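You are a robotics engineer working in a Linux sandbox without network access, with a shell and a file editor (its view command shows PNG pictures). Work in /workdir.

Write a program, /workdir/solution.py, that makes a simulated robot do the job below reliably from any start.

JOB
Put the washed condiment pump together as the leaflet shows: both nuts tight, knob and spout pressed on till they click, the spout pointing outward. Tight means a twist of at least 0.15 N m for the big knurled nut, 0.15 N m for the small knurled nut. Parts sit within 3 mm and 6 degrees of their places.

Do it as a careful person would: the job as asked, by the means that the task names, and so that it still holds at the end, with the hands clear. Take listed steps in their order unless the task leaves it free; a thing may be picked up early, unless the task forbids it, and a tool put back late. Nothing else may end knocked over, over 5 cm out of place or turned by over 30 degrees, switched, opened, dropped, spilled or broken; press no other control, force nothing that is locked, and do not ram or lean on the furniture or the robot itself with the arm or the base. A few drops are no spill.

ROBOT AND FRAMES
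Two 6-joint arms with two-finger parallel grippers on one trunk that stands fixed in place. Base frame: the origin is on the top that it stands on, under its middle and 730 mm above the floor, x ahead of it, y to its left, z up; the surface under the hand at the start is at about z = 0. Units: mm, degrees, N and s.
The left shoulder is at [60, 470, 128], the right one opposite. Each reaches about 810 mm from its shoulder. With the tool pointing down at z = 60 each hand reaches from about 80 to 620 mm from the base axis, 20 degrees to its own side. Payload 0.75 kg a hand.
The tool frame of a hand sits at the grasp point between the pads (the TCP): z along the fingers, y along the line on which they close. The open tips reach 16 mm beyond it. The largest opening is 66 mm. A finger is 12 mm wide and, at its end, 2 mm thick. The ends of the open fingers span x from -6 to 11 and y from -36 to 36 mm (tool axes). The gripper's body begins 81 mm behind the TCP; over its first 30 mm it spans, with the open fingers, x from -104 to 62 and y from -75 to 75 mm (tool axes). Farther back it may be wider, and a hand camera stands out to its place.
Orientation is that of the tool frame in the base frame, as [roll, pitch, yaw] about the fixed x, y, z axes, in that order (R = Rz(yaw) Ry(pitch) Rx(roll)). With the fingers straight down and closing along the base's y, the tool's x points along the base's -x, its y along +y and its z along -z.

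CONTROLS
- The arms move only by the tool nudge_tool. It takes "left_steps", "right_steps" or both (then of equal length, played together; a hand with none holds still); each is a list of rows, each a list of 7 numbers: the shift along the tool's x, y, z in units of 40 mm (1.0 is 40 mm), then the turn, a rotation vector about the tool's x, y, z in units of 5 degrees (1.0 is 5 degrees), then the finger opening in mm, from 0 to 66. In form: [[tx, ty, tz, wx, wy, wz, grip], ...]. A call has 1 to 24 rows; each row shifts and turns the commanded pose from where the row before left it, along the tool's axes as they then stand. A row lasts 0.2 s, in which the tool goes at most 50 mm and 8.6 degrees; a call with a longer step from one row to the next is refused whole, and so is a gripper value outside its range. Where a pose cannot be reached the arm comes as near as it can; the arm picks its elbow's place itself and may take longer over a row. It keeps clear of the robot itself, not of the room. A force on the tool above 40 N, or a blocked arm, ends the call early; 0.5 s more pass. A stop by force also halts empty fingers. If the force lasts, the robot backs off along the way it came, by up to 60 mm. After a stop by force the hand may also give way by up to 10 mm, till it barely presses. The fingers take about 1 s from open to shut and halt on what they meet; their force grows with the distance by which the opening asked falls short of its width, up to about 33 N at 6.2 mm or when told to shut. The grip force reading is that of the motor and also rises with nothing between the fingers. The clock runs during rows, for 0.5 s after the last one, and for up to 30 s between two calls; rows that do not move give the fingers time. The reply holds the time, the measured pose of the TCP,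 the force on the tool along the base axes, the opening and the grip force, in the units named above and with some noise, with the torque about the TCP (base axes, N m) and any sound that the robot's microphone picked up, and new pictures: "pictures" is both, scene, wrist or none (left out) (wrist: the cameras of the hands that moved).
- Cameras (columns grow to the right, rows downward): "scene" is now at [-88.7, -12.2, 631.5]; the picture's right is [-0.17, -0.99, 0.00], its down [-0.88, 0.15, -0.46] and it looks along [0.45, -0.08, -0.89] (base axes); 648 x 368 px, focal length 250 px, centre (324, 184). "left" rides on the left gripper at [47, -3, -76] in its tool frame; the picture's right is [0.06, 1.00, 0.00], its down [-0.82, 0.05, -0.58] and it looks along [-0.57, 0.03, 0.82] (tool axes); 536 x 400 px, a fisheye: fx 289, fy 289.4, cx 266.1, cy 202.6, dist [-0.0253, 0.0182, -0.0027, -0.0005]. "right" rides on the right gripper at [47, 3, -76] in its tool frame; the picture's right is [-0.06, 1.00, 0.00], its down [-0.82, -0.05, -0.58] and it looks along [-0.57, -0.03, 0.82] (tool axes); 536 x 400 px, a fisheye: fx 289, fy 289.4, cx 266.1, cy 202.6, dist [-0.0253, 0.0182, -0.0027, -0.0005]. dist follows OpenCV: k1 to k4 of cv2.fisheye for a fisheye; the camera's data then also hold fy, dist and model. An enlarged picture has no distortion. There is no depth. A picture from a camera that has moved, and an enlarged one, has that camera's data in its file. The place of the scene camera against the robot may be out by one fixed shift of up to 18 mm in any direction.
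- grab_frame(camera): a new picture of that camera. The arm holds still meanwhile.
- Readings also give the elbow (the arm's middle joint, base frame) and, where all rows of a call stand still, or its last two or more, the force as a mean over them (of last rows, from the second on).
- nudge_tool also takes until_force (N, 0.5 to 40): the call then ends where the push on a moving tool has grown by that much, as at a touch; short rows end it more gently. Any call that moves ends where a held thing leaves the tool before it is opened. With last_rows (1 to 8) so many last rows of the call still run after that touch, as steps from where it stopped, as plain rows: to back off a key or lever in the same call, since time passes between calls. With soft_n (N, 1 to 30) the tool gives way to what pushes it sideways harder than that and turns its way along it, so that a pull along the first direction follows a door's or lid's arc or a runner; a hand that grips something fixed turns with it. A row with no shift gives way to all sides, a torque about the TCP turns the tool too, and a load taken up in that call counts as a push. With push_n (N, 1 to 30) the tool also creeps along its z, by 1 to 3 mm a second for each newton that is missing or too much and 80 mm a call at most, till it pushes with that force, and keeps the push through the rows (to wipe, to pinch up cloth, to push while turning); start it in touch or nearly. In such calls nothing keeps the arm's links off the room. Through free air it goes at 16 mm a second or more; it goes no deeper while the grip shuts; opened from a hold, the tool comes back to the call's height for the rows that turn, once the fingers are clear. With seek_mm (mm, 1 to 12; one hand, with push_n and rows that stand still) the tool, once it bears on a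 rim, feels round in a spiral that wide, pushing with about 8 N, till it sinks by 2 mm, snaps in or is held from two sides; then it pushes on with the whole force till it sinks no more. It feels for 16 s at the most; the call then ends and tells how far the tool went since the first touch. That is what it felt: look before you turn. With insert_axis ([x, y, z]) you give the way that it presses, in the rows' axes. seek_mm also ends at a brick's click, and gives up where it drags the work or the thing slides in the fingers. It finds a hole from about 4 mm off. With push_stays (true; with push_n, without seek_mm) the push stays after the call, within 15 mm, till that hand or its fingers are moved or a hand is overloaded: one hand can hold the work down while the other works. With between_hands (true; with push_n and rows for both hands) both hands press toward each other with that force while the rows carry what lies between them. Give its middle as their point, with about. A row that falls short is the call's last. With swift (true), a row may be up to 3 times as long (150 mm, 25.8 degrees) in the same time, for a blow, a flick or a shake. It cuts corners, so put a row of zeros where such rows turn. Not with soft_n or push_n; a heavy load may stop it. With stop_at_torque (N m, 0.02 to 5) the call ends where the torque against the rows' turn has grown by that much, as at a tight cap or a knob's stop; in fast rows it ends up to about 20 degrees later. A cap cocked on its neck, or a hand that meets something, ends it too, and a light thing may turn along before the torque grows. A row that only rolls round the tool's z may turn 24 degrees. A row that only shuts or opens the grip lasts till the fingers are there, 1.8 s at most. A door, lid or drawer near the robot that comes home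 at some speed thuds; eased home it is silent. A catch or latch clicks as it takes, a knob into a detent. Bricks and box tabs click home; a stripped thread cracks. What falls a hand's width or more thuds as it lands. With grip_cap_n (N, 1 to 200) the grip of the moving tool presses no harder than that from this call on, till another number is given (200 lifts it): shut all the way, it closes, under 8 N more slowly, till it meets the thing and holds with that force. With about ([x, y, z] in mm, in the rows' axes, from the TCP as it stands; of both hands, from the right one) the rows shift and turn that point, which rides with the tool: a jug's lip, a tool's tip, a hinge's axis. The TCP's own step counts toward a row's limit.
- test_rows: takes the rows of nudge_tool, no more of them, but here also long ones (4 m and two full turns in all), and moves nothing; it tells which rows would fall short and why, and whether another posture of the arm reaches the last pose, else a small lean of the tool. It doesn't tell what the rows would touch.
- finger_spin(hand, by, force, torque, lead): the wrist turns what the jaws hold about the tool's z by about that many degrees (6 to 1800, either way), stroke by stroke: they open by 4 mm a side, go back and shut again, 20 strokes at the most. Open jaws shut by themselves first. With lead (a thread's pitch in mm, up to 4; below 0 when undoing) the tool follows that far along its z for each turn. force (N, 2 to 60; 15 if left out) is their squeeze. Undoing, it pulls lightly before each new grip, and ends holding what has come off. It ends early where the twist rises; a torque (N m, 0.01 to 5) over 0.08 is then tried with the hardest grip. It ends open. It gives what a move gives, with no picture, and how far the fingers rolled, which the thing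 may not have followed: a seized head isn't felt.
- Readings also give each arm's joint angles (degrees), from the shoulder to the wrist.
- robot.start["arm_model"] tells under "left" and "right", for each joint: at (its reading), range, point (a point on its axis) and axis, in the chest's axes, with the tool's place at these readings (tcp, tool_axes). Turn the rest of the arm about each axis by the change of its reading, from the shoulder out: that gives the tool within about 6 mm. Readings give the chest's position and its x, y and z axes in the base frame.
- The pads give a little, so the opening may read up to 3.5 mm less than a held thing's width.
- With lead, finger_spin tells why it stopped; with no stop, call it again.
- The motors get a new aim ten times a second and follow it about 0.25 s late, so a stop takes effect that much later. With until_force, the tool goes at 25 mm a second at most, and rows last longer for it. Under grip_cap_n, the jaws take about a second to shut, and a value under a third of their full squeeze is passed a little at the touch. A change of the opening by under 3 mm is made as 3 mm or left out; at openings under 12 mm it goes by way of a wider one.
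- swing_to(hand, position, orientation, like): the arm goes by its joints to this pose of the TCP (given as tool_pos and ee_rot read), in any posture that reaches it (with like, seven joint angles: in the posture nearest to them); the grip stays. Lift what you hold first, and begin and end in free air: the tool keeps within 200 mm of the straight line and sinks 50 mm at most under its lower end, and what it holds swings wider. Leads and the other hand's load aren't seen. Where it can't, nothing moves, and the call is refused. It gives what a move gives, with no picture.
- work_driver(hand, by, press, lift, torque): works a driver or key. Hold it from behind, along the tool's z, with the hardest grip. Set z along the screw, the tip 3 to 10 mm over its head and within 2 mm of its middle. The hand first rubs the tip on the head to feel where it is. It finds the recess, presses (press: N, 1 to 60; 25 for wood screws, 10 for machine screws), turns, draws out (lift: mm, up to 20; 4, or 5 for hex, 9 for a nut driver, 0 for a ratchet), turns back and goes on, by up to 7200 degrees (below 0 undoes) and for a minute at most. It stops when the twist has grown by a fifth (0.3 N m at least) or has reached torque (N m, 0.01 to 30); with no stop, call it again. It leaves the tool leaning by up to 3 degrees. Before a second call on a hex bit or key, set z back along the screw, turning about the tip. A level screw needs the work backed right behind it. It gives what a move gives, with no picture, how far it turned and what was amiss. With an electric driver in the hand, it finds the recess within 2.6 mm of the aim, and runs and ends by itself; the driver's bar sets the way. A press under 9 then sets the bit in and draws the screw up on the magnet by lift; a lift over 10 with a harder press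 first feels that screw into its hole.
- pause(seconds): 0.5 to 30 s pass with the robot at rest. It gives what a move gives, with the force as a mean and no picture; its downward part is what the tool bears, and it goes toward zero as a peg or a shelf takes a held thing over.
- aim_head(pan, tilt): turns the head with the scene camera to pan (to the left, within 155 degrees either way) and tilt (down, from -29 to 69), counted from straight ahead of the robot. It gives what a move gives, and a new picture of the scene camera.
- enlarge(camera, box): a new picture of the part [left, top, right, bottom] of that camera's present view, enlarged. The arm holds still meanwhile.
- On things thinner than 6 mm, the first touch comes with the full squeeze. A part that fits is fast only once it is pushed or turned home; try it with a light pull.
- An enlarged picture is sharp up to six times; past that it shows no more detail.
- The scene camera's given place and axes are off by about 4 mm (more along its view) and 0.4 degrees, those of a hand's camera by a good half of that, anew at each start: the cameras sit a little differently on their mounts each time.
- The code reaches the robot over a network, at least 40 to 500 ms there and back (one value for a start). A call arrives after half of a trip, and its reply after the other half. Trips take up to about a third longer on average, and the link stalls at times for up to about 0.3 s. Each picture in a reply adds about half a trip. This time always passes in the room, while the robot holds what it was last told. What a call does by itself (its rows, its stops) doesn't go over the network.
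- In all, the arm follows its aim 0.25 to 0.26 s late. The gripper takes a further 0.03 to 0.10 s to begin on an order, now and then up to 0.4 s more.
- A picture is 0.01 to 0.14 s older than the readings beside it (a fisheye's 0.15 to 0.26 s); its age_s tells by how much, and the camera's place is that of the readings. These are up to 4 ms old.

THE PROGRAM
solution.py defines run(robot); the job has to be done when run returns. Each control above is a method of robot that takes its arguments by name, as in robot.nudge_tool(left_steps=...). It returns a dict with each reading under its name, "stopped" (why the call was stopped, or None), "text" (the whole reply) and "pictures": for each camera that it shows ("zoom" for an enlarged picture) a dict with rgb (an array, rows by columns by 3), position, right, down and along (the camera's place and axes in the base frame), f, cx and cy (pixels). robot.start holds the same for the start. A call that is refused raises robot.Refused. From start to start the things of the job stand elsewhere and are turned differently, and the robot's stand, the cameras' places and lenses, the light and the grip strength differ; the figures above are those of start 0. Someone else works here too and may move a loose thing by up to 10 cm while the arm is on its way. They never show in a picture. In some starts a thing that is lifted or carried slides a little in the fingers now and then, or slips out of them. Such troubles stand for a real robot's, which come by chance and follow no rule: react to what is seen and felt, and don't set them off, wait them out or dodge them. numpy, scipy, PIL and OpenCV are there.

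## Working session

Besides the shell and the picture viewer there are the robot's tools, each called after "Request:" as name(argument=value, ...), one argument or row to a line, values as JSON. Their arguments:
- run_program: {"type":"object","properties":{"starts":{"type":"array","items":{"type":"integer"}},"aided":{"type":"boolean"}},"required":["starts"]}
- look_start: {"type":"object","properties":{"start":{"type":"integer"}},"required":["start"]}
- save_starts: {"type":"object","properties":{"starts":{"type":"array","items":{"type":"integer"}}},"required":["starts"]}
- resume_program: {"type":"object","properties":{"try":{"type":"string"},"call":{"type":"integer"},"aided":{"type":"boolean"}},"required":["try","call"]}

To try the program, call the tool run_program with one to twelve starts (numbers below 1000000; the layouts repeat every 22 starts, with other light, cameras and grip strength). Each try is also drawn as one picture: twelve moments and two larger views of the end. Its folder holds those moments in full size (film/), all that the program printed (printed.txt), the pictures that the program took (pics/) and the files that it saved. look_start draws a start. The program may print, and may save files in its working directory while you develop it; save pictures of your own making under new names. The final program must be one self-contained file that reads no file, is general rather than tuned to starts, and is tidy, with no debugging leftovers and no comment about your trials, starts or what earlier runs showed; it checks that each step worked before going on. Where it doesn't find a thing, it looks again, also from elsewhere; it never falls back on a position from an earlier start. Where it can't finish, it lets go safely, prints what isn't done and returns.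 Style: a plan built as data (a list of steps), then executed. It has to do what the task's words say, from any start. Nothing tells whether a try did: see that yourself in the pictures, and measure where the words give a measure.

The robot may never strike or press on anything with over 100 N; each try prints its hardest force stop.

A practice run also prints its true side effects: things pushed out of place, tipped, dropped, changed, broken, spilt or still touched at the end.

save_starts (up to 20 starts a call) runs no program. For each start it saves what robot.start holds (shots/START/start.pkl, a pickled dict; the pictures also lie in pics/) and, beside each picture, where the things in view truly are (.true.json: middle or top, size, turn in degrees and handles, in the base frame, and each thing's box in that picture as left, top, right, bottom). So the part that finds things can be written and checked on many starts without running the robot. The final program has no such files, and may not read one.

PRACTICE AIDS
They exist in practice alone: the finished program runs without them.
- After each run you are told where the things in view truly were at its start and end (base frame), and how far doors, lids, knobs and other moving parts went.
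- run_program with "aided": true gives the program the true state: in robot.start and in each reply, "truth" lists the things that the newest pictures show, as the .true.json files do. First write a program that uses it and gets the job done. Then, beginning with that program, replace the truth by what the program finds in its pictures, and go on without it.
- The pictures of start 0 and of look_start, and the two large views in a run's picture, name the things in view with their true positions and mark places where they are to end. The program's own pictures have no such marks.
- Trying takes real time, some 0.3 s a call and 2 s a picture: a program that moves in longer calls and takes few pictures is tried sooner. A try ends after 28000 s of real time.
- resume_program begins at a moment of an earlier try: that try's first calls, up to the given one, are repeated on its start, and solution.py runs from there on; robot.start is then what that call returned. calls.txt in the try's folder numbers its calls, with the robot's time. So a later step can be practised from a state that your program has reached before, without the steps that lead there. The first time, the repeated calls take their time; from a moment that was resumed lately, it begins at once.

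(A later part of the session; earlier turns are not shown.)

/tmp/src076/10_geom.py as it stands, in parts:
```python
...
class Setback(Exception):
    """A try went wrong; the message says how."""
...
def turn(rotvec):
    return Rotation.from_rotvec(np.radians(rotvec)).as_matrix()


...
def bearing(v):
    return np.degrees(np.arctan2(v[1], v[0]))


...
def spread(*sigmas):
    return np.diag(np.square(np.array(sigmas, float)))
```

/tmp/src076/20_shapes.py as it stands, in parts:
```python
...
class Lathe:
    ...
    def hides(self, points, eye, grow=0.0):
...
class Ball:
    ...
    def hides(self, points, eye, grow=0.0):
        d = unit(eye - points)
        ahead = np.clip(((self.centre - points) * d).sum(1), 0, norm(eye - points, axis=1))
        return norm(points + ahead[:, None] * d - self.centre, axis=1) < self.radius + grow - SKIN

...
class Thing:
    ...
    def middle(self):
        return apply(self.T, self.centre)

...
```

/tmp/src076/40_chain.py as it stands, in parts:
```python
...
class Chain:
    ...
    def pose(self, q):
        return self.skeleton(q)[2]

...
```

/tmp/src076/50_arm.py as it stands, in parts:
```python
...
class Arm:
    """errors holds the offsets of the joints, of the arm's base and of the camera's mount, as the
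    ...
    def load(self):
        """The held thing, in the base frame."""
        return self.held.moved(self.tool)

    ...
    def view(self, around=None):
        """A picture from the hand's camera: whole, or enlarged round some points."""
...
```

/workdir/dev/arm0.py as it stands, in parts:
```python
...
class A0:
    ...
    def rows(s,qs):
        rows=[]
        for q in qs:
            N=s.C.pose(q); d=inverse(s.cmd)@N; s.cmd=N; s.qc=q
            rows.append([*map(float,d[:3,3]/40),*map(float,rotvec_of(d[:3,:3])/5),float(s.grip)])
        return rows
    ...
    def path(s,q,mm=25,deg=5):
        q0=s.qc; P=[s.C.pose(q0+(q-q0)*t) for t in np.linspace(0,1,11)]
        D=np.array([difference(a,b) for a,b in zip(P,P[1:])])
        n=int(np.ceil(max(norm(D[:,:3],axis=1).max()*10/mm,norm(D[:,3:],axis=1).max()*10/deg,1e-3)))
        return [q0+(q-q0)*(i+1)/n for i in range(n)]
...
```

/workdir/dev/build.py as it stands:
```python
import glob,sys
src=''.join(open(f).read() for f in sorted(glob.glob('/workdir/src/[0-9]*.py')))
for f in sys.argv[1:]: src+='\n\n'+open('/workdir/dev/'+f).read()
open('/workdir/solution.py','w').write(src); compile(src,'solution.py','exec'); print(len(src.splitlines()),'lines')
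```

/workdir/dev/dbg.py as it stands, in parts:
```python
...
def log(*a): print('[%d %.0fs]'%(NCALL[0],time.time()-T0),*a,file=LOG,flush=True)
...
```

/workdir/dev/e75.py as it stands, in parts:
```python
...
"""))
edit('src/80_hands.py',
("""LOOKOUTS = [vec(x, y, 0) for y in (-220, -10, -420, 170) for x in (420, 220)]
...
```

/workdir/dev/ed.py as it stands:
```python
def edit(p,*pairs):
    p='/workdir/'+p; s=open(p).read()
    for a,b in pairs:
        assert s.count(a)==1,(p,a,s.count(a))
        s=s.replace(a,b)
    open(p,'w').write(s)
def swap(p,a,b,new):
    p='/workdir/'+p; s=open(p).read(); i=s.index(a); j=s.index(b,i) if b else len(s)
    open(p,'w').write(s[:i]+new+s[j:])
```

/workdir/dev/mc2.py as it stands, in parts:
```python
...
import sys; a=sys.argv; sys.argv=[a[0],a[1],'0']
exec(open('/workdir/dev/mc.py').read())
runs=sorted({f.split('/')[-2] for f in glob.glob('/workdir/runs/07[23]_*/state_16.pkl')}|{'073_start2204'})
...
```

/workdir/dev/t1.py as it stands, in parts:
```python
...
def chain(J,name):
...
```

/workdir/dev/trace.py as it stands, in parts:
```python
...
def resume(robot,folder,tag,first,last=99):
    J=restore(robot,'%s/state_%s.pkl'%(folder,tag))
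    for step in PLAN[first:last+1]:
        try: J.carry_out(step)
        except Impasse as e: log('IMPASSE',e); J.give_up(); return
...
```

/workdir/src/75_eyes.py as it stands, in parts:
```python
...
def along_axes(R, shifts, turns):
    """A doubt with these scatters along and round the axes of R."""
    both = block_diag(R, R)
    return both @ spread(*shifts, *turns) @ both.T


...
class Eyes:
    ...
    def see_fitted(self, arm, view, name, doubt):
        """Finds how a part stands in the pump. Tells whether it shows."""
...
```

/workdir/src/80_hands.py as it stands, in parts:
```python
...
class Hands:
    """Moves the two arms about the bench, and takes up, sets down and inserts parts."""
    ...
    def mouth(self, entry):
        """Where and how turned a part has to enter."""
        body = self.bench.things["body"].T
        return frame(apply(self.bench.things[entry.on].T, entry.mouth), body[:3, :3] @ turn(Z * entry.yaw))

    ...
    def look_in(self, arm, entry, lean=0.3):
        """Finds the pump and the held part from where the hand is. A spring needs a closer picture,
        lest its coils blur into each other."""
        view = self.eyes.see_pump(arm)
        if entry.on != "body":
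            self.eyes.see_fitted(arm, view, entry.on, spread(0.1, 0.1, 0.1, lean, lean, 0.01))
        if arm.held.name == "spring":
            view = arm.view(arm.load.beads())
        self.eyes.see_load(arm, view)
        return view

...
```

View /workdir/pics/a.png

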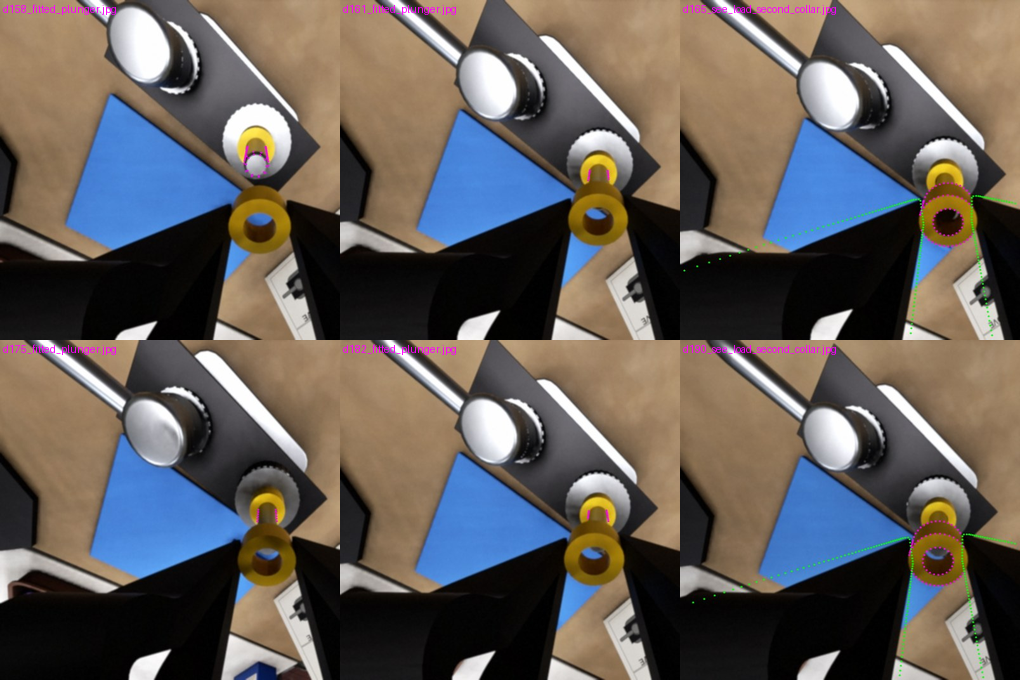

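```bash
cd /workdir; cat > /tmp/e4.py <<'E'
import sys; sys.path.insert(0,'/workdir/dev')
from ed import edit
edit('src/80_hands.py',
('''        """Finds the pump and the held part from where the hand is. A spring needs a closer picture,
        lest its coils blur into each other."""
''','''        """Finds the pump and the held part from where the hand is. How the rod leans along the line of
        sight shows only by its top. A spring needs a closer picture, lest its coils blur together."""
'''),
('''            self.eyes.see_fitted(arm, view, entry.on, spread(0.1, 0.1, 0.1, lean, lean, 0.01))
''','''            top = self.mouth(entry)[:3, 3]
            leans = lean, 0.01 if arm.load.hides(top[None], view.eye, 3).any() else lean, 0.01
            self.eyes.see_fitted(arm, view, entry.on, along_axes(turn(Z * bearing(top - view.eye)), [0.1] * 3, leans))
'''))
E
python /tmp/e4.py; awk '/STEP 14 /,/STEP 15 /' runs/079_start3305/log.txt | grep -v -E "TEXT" | cut -c1-190 | head -32; grep -n "too near" -B22 -A6 src/50_arm.py; grep -n "def own_room" -A14 src/50_arm.py; grep -h "STEP 14" runs/079_start33{07,12}/log.txt
```

```text
[406 1339s] STEP 14 put the second collar on the rod robot 703 s cpu 218 MB 349
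[406 1344s] PLAN second collar direct right cost 4.1 open 40 tilt -0.0 [ 29. -24. 157.   2.  47. -31.] [ 39.  14.  86.   2.  79. -91.] [ 190. -393.    8.] [ 389. -194.  131.]
[411 1356s] go right [ 30. -34. 150.   2.  63. -31.] miss [-0.24  1.04  1.21  0.39 -0.69  0.21] lag [-0.2  -0.58 -0.56  0.04  0.21 -0.11]
[412 1358s]   cal 0.85 568 [ 0.22  0.41  0.29  0.05 -0.07  0.04] 
[413 1359s]   close_look second collar 0.89 [-0.44 -0.41 -0.03  0.02 -0.11  0.01] [ 190. -394.    7.] d143_close_look_second_collar.jpg
[414 1360s] FALLS SHORT [ 29. -27. 156.   2.  51. -31.] 7
[414 1360s] SETBACK in glide the hand would come too near the robot's body
[414 1360s] PRINT put the second collar on the rod: the hand would come too near the robot's body
[415 1360s]     grip 40 39.7 0.0
[415 1360s] WITHDRAWN right None
[415 1370s] PLAN second collar direct right cost 4.2 open 40 tilt -10.0 [ 26. -16. 151.   4.  54.   9.] [  44.   11.   91.   -8.   74. -114.] [ 190. -394.    7.] [ 389. -194.  131.]
[418 1373s] go right [ 25. -23. 144.   4.  69.   9.] miss [ 0.35 -0.61  0.69 -0.12  0.2  -0.31] lag [-0.11 -0.62 -0.47  0.04  0.08 -0.15]
[419 1375s]   cal 0.93 256 [ 0.07 -0.7   0.4   0.08  0.12  0.26] 
[420 1376s]   close_look second collar 0.90 [ 0.22  0.4  -0.   -0.03 -0.13 -0.01] [ 190. -393.    7.] d144_close_look_second_collar.jpg
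[422 1377s]     glide miss [ 1.27  0.75  1.26  0.22 -0.22  0.08] F [ 3.   2.2 -2.1]
[423 1379s]   cal 0.95 150 [-0.19 -0.05 -0.13  0.1   0.08  0.06] 
[424 1381s]   close_look second collar 0.85 [ 0.02 -0.07 -0.01 -0.02  0.05 -0.  ] [ 190. -393.    7.] d145_close_look_second_collar.jpg
[426 1382s]     glide miss [-0.86 -0.39 -1.36  0.02  0.15 -0.03] F [ 1.3  0.2 -2.5]
[427 1383s]     grip 0 22.7 33.3
[429 1384s]     glide miss [ 1.29  0.2   1.45  0.29 -0.54  0.04] F [2.4 1.3 1.5]
[430 1385s]   see_load second collar 0.77 [ 0.04  0.49  0.44 -0.1   0.07 -0.  ]  d146_see_load_second_collar.jpg
[435 1396s] go right [  45.    6.   85.   -6.   82. -130.] miss [-0.12 -0.36 -2.92 -0.27  0.35 -0.16] lag [-0.01 -0.53 -0.53 -0.03  0.19  0.01]
[436 1399s]   cal 0.88 770 [-0.95 -0.18 -0.34 -0.08 -0.07 -0.08] 
[437 1401s]   pump 0.90  290 [-0.11 -0.56  0.26  0.05  0.24  0.11] d147_pump.jpg
[437 1402s]   see_fitted plunger 0.72 True [-0.05 -0.04  0.   -0.07  0.02  0.  ] d148_fitted_plunger.jpg
[437 1402s]   see_load second collar 0.72 [-0.19 -0.02 -0.01  0.05  0.67 -0.  ]  d149_see_load_second_collar.jpg
[437 1402s] OFFSET [-17.76   1.74  16.72] lean 0.7
[438 1404s]     glide miss [ 1.15  0.23 -2.44 -0.27  0.26  0.12] F [-1.8 -0.4 -1.6]
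[439 1406s]   pump 0.76  395 [ 0.56  0.06 -0.13 -0.07 -0.01  0.04] d150_pump.jpg
[439 1406s]   see_fitted plunger 0.00 False [0. 0. 0. 0. 0. 0.] d151_fitted_plunger.jpg
[439 1406s]   see_load second collar 0.68 [ 0.05 -0.03  0.07 -0.19 -0.56 -0.01]  d152_see_load_second_collar.jpg
[439 1407s] OFFSET [ 0.54 -0.08  6.73] lean 0.4
159-        """Sends the tool's aim through the poses."""
160-        rows = []
161-        for aim in aims:
162-            way = difference(aim, self.aim)
163-            for left in range(int(max(norm(way[:3]) / 48, norm(way[3:]) / 8.3)) + 1, 0, -1):
164-                numbers, step = row(inverse(self.aim) @ between(self.aim, aim, 1 / left), self.grip)
165-                self.aim = self.aim @ step
166-                rows.append(numbers)
167-        self.send(rows)
168-
169-    def may_follow(self, path):
170-        """Whether the robot would let the hand go along a path. Near its body, the robot is asked."""
171-        stages = np.unique(np.linspace(0, len(path) - 1, 24).round().astype(int))
172-        poses = [self.aim] + [self.chain.pose(path[k] + self.lag) for k in stages]
173-        if self.own_room(np.array(poses)).min() > 45:
174-            return True
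175-        rows = [row(inverse(a) @ b, self.grip)[0] for a, b in zip(poses, poses[1:])]
176-        return "fall short" not in self.link("test_rows", **{f"{self.side}_steps": rows})["text"]
177-
178-    def follow(self, path, learn=0.4):
179-        """Drives the joints along a path, each aimed ahead by its friction, then takes the strain off."""
180-        if not self.may_follow(path):
181:            raise Setback("the hand would come too near the robot's body")
182-        begin = self.q
183-        ahead = FRICTION * np.clip(np.diff([begin, *path], axis=0) / 0.03, -1, 1)
184-        aims = [begin + ahead[0], *(path + ahead), path[-1] + ahead[-1], path[-1]]
185-        self.play([self.chain.pose(q + self.lag) for q in aims])
186-        if norm(difference(self.tool, self.pose_at(path[-1]))[:3]) > 14:
187-            self.rest()
112:    def own_room(self, T):
113-        """About how far the hand is, in these poses, from where the robot holds it off its own body."""
114-        balls = KNUCKLES[:, :3] @ np.swapaxes(T[..., :3, :3], -1, -2) + T[..., None, :3, 3]
115-        rooms = []
116-        for foot, way, radius in ((self.chain.shoulder * (1, 1, 0), 53 * Z, 109), (0 * Z, 44 * Z, 53),
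117-                                  (22 * X, vec(-189, 0, 560), 27)):
118-            along = np.clip((balls - foot) @ way / (way @ way), 0, 1)
119-            rooms.append((norm(balls - foot - along[..., None] * way, axis=-1) - KNUCKLES[:, 3] - radius).min(-1))
120-        return np.min(rooms, axis=0)
121-
122-    def postures(self, T):
123-        """The joint angles that bring the tool to poses; NaN where the arm is not at ease."""
124-        q = self.chain.postures(inverse(motion(self.errors[6:12], self.chain.shoulder)) @ T) - self.errors[:6]
125-        q[..., 5] = wrap(q[..., 5])
126-        easy = (self.chain.room(q) > 3) & (q[..., 2] > 30) & (np.abs(q[..., 3]) < 135) & (q[..., 4] > 12)
[445 1528s] STEP 14 put the second collar on the rod robot 876 s cpu 242 MB 348
[427 1365s] STEP 14 put the second collar on the rod robot 790 s cpu 205 MB 341
```

```bash
cd /workdir; cat dev/sum.py; cat > dev/p42.py <<'E'
def run(robot): resume(robot,'079_start3307','14',14,17)
E
python dev/build.py dbg.py trace.py p42.py
```

```text
import re,glob,sys
for d in sorted(glob.glob('/workdir/runs/%s_start*'%sys.argv[1])):
    t=open(d+'/log.txt').read(); print(d.split('/')[-1],'L%d'%(int(d.split('start')[1])%22),re.findall(r'robot (\d+) s cpu (\d+)',t)[-1])
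    for part in re.split(r'STEP ',t)[1:]:
        n=len(re.findall(r'see_touching [a-z ]+ [0-9]',part)); ps=re.findall(r'\[(\d+) \d+s\] PRINT (.*)',part); plans=re.findall(r'PLAN [a-z ]+ (direct|relay) ([a-z]+) cost ([0-9.]+)',part)
        ps=[(a,b.split(': ',1)[-1][:70]) for a,b in ps if 'put together' not in b]
        if n>1 or ps or len(plans)>2 or 'CRASH' in part: print('   ',part.split(' robot')[0],'| misses',n,'| plans',' '.join(p[0][0]+p[1][0]+p[2] for p in plans),ps,'CRASH'*('CRASH' in part))
2813 lines
```

Request:
resume_program(
  try="079_start3307",
  call=445,
)

```text
start 3307: the program ran to its end; ended at 1001 s after 66 calls; force stops 0; side effects: none; picture: runs/080_start3307/film.png
truly, at the start (base frame, mm): pump body middle [333.0, -219.0, 64.0], turned 178.0 degrees; inlet ball middle [436.0, -75.0, 10.0], turned 132.0 degrees; outlet ball middle [161.0, -260.0, 7.0], turned -14.0 degrees; spring middle [464.0, -144.0, 29.0], turned -113.0 degrees; plunger middle [485.0, 117.0, 49.0], turned 140.0 degrees; cover plate middle [418.0, -385.0, 24.0], turned -90.0 degrees; portion collar middle [220.0, -221.0, 8.0], turned 57.0 degrees; portion collar middle [327.0, -512.0, 8.0], turned -164.0 degrees; big knurled nut middle [260.0, -106.0, 11.0], turned -136.0 degrees; small knurled nut middle [144.0, -320.0, 7.0], turned 157.0 degrees; plunger knob middle [93.0, -248.0, 13.0], turned 7.0 degrees; pump spout middle [296.0, 134.0, 19.0], turned -139.0 degrees; divider middle [334.0, 379.0, 36.0], turned -90.0 degrees; dispenser lid middle [439.0, 540.0, 18.0], turned -90.0 degrees; divider middle [334.0, 346.0, 36.0], turned -90.0 degrees; drying board middle [344.0, -385.0, 10.0], turned -90.0 degrees
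truly, at the end (base frame, mm): pump body middle [332.0, -222.0, 64.0], turned 177.0 degrees; inlet ball middle [365.0, -223.0, 28.0], turned 144.0 degrees; spring middle [364.0, -223.0, 47.0], turned -45.0 degrees; plunger middle [365.0, -223.0, 125.0], turned -135.0 degrees; cover plate middle [332.0, -221.0, 89.0], turned 177.0 degrees; portion collar middle [365.0, -223.0, 121.0], turned -127.0 degrees; portion collar middle [365.0, -223.0, 136.0], turned 162.0 degrees; big knurled nut middle [365.0, -223.0, 103.0], turned -48.0 degrees; small knurled nut middle [295.0, -220.0, 100.0], turned -7.0 degrees; plunger knob middle [365.0, -223.0, 177.0], turned -131.0 degrees; pump spout middle [268.0, -217.0, 135.0], turned 175.0 degrees; divider middle [334.0, 379.0, 36.0], turned -90.0 degrees; label dispenser middle [304.0, 540.0, 35.0], turned -90.0 degrees; divider middle [334.0, 346.0, 36.0], turned -90.0 degrees; drying board middle [344.0, -385.0, 10.0], turned -90.0 degrees; dispenser lid middle [439.0, 540.0, 18.0], turned -90.0 degrees
```

```bash
cd /workdir; grep -E "OFFSET|fitted plunger|PRINT|PLAN" runs/080_start3307/log.txt | cut -c1-120; for r in 072 073 074 076; do python dev/sum.py $r; done | grep -E "^ " | cut -c1-150 | sort -k1,1n
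```

```text
[445 809s] PLAN second collar direct right cost 2.3 open 40 tilt -0.0 [ -7.   0. 134.  -4.  47.   9.] [40.  9. 94. -4. 7
[460 840s]   see_fitted plunger 0.81 True [ 0.04  0.05 -0.    0.17 -0.02  0.  ] d005_fitted_plunger.jpg
[460 840s] OFFSET [ 11.24 -10.68  19.44] lean 0.9
[462 845s]   see_fitted plunger 0.76 True [-0.01  0.    0.    0.03 -0.04 -0.  ] d008_fitted_plunger.jpg
[462 845s] OFFSET [-0.35 -0.67  7.24] lean 0.5
[465 852s]   see_fitted plunger 0.00 False [0. 0. 0. 0. 0. 0.] d011_fitted_plunger.jpg
[465 852s] OFFSET [-1.21 -0.79 -9.78] lean 1.0
[469 867s] PLAN knob direct right cost 1.5 open 53 tilt 10.0 [  74.   -6.  140.    7.   53. -127.] [ 39.   2.  95.  -1. 
[486 913s]   see_fitted plunger 0.68 True [-0.01  0.01  0.   -0.15 -0.23  0.  ] d019_fitted_plunger.jpg
[486 913s] OFFSET [14.91 18.72 19.19] lean 0.2
[488 918s]   see_fitted plunger 0.00 False [0. 0. 0. 0. 0. 0.] d022_fitted_plunger.jpg
[488 918s] OFFSET [ 0.27 -0.67  6.97] lean 0.5
[491 928s]   see_fitted plunger 0.00 False [0. 0. 0. 0. 0. 0.] d025_fitted_plunger.jpg
[491 928s] OFFSET [-0.37 -0.13 -6.  ] lean 0.2
    2 put the spring into the barrel | misses 0 | plans dr3.4 dr3.4 dr4.9 [('70', 'the spring is not where it was'), ('97', 'the spring is not where i
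    2 put the spring into the barrel | misses 0 | plans dr7.5 dr6.8 dr6.6 [] 
    2 put the spring into the barrel | misses 14 | plans dr3.4 [('134', 'the spring does not go in')] 
    2 put the spring into the barrel | misses 16 | plans dr2.8 dr3.1 dr9.8 [('117', 'the spring does not go in'), ('174', 'the spring does not go in')
    3 put the plunger into the barrel | misses 0 | plans dr1.5 [('207', 'the plunger has not come to rest in its place'), ('273', 'the plunger is nowh
    3 put the plunger into the barrel | misses 0 | plans rl15.3 dr11.6 [('99', 'the plunger has shifted in the fingers')] 
    4 lay the cover plate on | misses 0 | plans dr1.7 dr3.1 [('126', 'the right arm was stopped in row 7 (right hand): the held thing left t')] 
    4 lay the cover plate on | misses 0 | plans dr1.7 dr3.1 [('128', 'the right arm was stopped in row 6 (right hand): the held thing left t'), ('129'
    4 lay the cover plate on | misses 0 | plans dr1.7 dr3.1 [('143', 'the right arm was stopped in row 5 (right hand): the held thing left t')] 
    5 put the small nut on the riser | misses 0 | plans dr1.3 rr23.6 rl23.3 rl12.5 rl23.5 rl25.6 rl27.3 rl22.2 rr20.8 rr24.7 rr23.9 [('207', 'the righ
    5 put the small nut on the riser | misses 0 | plans dr1.8 dr2.2 [('158', 'the small nut is not where it was')] 
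    5 put the small nut on the riser | misses 2 | plans dr2.0 [] 
    5 put the small nut on the riser | misses 2 | plans dr2.0 [] 
    5 put the small nut on the riser | misses 2 | plans dr2.2 [] 
    7 put the big nut on the barrel | misses 0 | plans dr0.9 dr1.7 [('220', 'the right arm was stopped in row 7 (right hand): the held thing left t')]
    7 put the big nut on the barrel | misses 2 | plans dr1.5 [] 
    7 put the big nut on the barrel | misses 6 | plans dr1.0 [] 
    10 put the spout on the riser | misses 0 | plans dr14.5 dr8.0 [('423', 'the right arm was stopped in row 8 (right hand): the held thing left t')] 
    10 put the spout on the riser | misses 0 | plans rl19.5 dr12.2 [('368', 'the spout has shifted in the fingers')] 
    10 put the spout on the riser | misses 0 | plans rl30.6 rl30.9 dr9.2 [('361', 'there is no clear way for the arm'), ('417', 'the arm does not reac
    10 put the spout on the riser | misses 0 | plans rl30.7 rl31.6 dr10.2 [('361', 'there is no clear way for the arm')] 
    10 put the spout on the riser | misses 0 | plans rl32.0 rr48.1 rr27.2 dr11.3 [('405', 'the left arm was stopped in row 3 (left hand): the held thi
    10 put the spout on the riser | misses 0 | plans rr26.1 dr19.2 dr18.1 [] 
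    10 put the spout on the riser | misses 0 | plans rr28.5 rr27.2 dr9.5 [] 
    14 put the second collar on the rod | misses 0 | plans dr4.1 dr4.3 [('421', "the hand would come too near the robot's body")] 
    15 put the knob on the rod | misses 0 | plans dr1.5 dr1.5 [('466', 'the knob is not where it was')] 
    15 put the knob on the rod | misses 0 | plans dr1.7 [('528', 'there is no clear way for the arm'), ('531', 'there is no clear way for the arm'), (
    15 put the knob on the rod | misses 0 | plans dr5.8 dr9.2 dr10.4 [('453', 'the knob is not where it was'), ('462', 'the knob is not where it was')
```

```bash
cd /workdir; sed -n 126,200p src/50_arm.py; grep -B3 -A8 "left the tool" runs/079_start3304/log.txt | cut -c1-200 | head -24; grep -h -A9 "PRINT.*left the tool" runs/07[23469]_*/log.txt | grep -E "PRINT|FIND|REVIEW" | cut -c1-150; grep -h -B1 "STOPPED.*left the tool" runs/07[23469]_*/log.txt | cut -c1-120
```

```text
        easy = (self.chain.room(q) > 3) & (q[..., 2] > 30) & (np.abs(q[..., 3]) < 135) & (q[..., 4] > 12)
        return np.where((easy & (self.own_room(T) > -12))[..., None], q, np.nan)

    def line(self, q, T, mm=10.0):
        """Joint angles along the straight way from posture q to a pose, or None."""
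        begin = self.pose_at(q)
        way = difference(T, begin)
        count = int(max(norm(way[:3]) / mm, norm(way[3:]) / 5)) + 1
        path = self.postures(np.array([between(begin, T, (k + 1) / count) for k in range(count)]))
        return list(path) if (np.abs(np.diff([q, *path], axis=0)) < 25).all() else None

    def sweep(self, a, b, mm=30.0):
        """Joint angles along the way from one posture to another."""
        poses = [self.chain.pose(q) for q in np.linspace(a, b, 9)]
        steps = np.array([difference(*pair) for pair in zip(poses, poses[1:])])
        count = int(8 * max(norm(steps[:, :3], axis=1).max() / mm, norm(steps[:, 3:], axis=1).max() / 6)) + 1
        return list(np.linspace(a, b, count + 1)[1:])

    def send(self, rows, **options):
        """Plays rows. Tells whether they ended at a stop that the options ask for."""
        for first in range(0, len(rows), 24):
            width = self.width
            reply = self.link("nudge_tool", **{f"{self.side}_steps": rows[first:first + 24]}, **options)
            if reply["stopped"]:
                self.aim, self.adrift = self.chain.pose(self.q + self.lag), True
                if not options:
                    raise Setback(f"the {self.side} arm was {reply['stopped']}")
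                return True
            if self.held is not None and self.width < width - 5:
                raise Setback(f"the {self.held.name} has slipped")
        return False

    def play(self, aims):
        """Sends the tool's aim through the poses."""
        rows = []
        for aim in aims:
            way = difference(aim, self.aim)
            for left in range(int(max(norm(way[:3]) / 48, norm(way[3:]) / 8.3)) + 1, 0, -1):
                numbers, step = row(inverse(self.aim) @ between(self.aim, aim, 1 / left), self.grip)
                self.aim = self.aim @ step
                rows.append(numbers)
        self.send(rows)

    def may_follow(self, path):
        """Whether the robot would let the hand go along a path. Near its body, the robot is asked."""
        stages = np.unique(np.linspace(0, len(path) - 1, 24).round().astype(int))
        poses = [self.aim] + [self.chain.pose(path[k] + self.lag) for k in stages]
        if self.own_room(np.array(poses)).min() > 45:
            return True
        rows = [row(inverse(a) @ b, self.grip)[0] for a, b in zip(poses, poses[1:])]
        return "fall short" not in self.link("test_rows", **{f"{self.side}_steps": rows})["text"]

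    def follow(self, path, learn=0.4):
        """Drives the joints along a path, each aimed ahead by its friction, then takes the strain off."""
        if not self.may_follow(path):
            raise Setback("the hand would come too near the robot's body")
        begin = self.q
        ahead = FRICTION * np.clip(np.diff([begin, *path], axis=0) / 0.03, -1, 1)
        aims = [begin + ahead[0], *(path + ahead), path[-1] + ahead[-1], path[-1]]
        self.play([self.chain.pose(q + self.lag) for q in aims])
        if norm(difference(self.tool, self.pose_at(path[-1]))[:3]) > 14:
            self.rest()
            raise Setback(f"the {self.side} arm is held up")
        if not self.adrift:
            moved = np.ptp([begin, *path], axis=0) > 0.02
            self.lag = self.lag + learn * np.where(moved, 1, 0.5) * np.clip(path[-1] - self.q, -1, 1)

    def swing(self, T, **posture):
        angles = Rotation.from_matrix(T[:3, :3]).as_euler("xyz", True)
        self.link("swing_to", hand=self.side, position=T[:3, 3].tolist(), orientation=angles.tolist(), **posture)
        self.aim, self.adrift = T, False

    def anchor(self):
        """Makes the aim known again by a swing on the spot, where the robot allows one."""
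        if self.adrift:
[310 962s]     glide miss [ 0.04  1.69 -0.98 -0.11  0.03  0.2 ] F [-0.6 -0.5 -1.7]
[311 962s]     inch miss [0.22 0.04 0.35] [-0.68  0.23  0.29] F [-1.1 -1.5 -1.1]
[312 964s]     grip 0 45.4 32.6
[313 965s] STOPPED nudge_tool stopped in row 6 (right hand): the held thing left the tool; the commanded pose is now the measured one
[313 965s] TEXT nudge_tool stopped in row 6 (right hand): the held thing left the tool; the commanded pose is now the measured one
[313 965s] SETBACK in glide the right arm was stopped in row 6 (right hand): the held thing left the tool; the commanded pose is now the measured one
[313 965s] PRINT put the big nut on the barrel: the right arm was stopped in row 6 (right hand): the held thing left the tool; the commanded pose is now the measured one
[314 965s]     grip 27.0 26.6 0.1
[314 965s] WITHDRAWN left None
[316 967s] WITHDRAWN right None
[317 967s] SWING right [-2.19 -2.57 -5.32 -0.92  0.75  0.2 ] [ 0.21 -0.2   0.  ]
[318 969s] go right [  54.  -18.  114.   -6.   76. -126.] miss [-0.15 -2.09 -0.34  0.38 -0.03  0.04] lag [ 0.11 -0.58 -0.55 -0.02  0.1   0.19]
[319 970s] TEXT grab_frame taken
[319 970s]   cal 0.72 659 [ 0.12  0.7  -0.11  0.    0.01  0.09] 
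[319 971s] PROPOSE big nut 1s -> [ 234. -250.   11.] tilt 0 a0.83 d092_find.jpg
[220 822s] PRINT put the big nut on the barrel: the right arm was stopped in row 7 (right hand): the held thing left the tool; the commanded pose is n
[224 828s] FIND ['big nut'] 0.5 1s -> big nut [ 523. -408.   11.] tilt 0 a0.81 d088_find.jpg
[423 1464s] PRINT put the spout on the riser: the right arm was stopped in row 8 (right hand): the held thing left the tool; the commanded pose is now
[428 1472s] FIND ['spout'] 0.5 1s ->  d133_find.jpg
[128 488s] PRINT lay the cover plate on: the right arm was stopped in row 6 (right hand): the held thing left the tool; the commanded pose is now the 
[129 489s] PRINT lay the cover plate on: the cover plate has slipped
[133 494s] FIND ['cover plate'] 0.5 1s ->  d042_find.jpg
[405 1388s] PRINT put the spout on the riser: the left arm was stopped in row 3 (left hand): the held thing left the tool; the commanded pose is now t
[412 1405s] FIND ['spout'] 0.5 2s -> spout [201. -92.  18.] tilt 178 a0.61 d128_find.jpg
[143 459s] PRINT lay the cover plate on: the right arm was stopped in row 5 (right hand): the held thing left the tool; the commanded pose is now the 
[147 464s] FIND ['cover plate'] 0.5 1s -> cover plate [ 440. -390.   24.] tilt 0 a0.85 d045_find.jpg
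[207 613s] PRINT put the small nut on the riser: the right arm was stopped in row 7 (right hand): the held thing left the tool; the commanded pose is 
[212 619s] FIND ['small nut'] 0.5 1s ->  d069_find.jpg
[126 424s] PRINT lay the cover plate on: the right arm was stopped in row 7 (right hand): the held thing left the tool; the commanded pose is now the 
[130 429s] FIND ['cover plate'] 0.5 1s -> cover plate [ 434. -376.   24.] tilt 0 a0.82 d047_find.jpg
[313 965s] PRINT put the big nut on the barrel: the right arm was stopped in row 6 (right hand): the held thing left the tool; the commanded pose is n
[219 812s]   see_load big nut 0.65 [ 0.24 -0.26  0.35 -0.01 -0.07  0.01] d087_see_load_big_nut.jpg
[220 822s] STOPPED nudge_tool stopped in row 7 (right hand): the held thing left the tool; the commanded pose is now the
--
[422 1446s]   see_load spout 0.77 [ 0.77 -0.15  0.19 -0.07  0.13  0.25] d132_see_load_spout.jpg
[423 1464s] STOPPED nudge_tool stopped in row 8 (right hand): the held thing left the tool; the commanded pose is now th
--
[127 486s]     grip 0 57.2 31.7
[128 488s] STOPPED nudge_tool stopped in row 6 (right hand): the held thing left the tool; the commanded pose is now the
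--
[402 1377s] TEXT test_rows every row is in reach
[405 1388s] STOPPED nudge_tool stopped in row 3 (left hand): the held thing left the tool; the commanded pose is now the
--
[142 457s]   see_load cover plate 0.83 [ 0.    0.12 -0.06  0.09 -0.07 -0.09] d044_see_load_cover_plate.jpg
[143 459s] STOPPED nudge_tool stopped in row 5 (right hand): the held thing left the tool; the commanded pose is now the
--
[206 601s]   see_load small nut 0.77 [-0.28 -0.28  0.21  0.13  0.09 -0.  ] d068_see_load_small_nut.jpg
[207 613s] STOPPED nudge_tool stopped in row 7 (right hand): the held thing left the tool; the commanded pose is now the
--
[125 421s]   see_load cover plate 0.82 [-0.34 -0.18  0.14  0.07 -0.    0.29] d045_see_load_cover_plate.jpg
[126 424s] STOPPED nudge_tool stopped in row 7 (right hand): the held thing left the tool; the commanded pose is now the
--
[312 964s]     grip 0 45.4 32.6
[313 965s] STOPPED nudge_tool stopped in row 6 (right hand): the held thing left the tool; the commanded pose is now the
```

```bash
cd /workdir; cat > dev/drop.py <<'E'
DROP=dict(rng=None,done=set(),row=0)
_bring=Hands.bring
def bring(self,choice,shift):
    name=choice.arm.held.name
    if DROP['rng'] is None: DROP['rng']=np.random.default_rng(int(abs(self.bench.things['body'].T[:3,3].sum())*1e4)%100000)
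    if name not in DROP['done']:
        DROP['done'].add(name); p=1 if name=='cover plate' else .15 if 'ball' in name else .3 if 'collar' in name else .6
        if DROP['rng'].random()<p: DROP['row']=int(DROP['rng'].integers(3,9))
    try: _bring(self,choice,shift)
    finally: DROP['row']=0
Hands.bring=bring
_send=Arm.send
def send(self,rows,**options):
    k=DROP['row']
    if not k or self.held is None or len(rows)<6: return _send(self,rows,**options)
    DROP['row']=0; k=min(k,len(rows)-2); rows=[list(r) for r in rows[:k+1]]; w=min(66,self.width+9); name=self.held.name
    for r in rows[k-1:]: r[6]=w
    self.link('nudge_tool',**{self.side+'_steps':rows}); log('DROPPED',name,'row',k,'at',self.load.middle.round(0))
    self.link('nudge_tool',**{self.side+'_steps':[[0]*6+[w]]*2+[[0]*6+[0]]})
    self.aim,self.adrift=self.chain.pose(self.q+self.lag),True
    raise Setback('practice drop')
Arm.send=send
E
python dev/build.py dbg.py trace.py drop.py
```

```text
2834 lines
```

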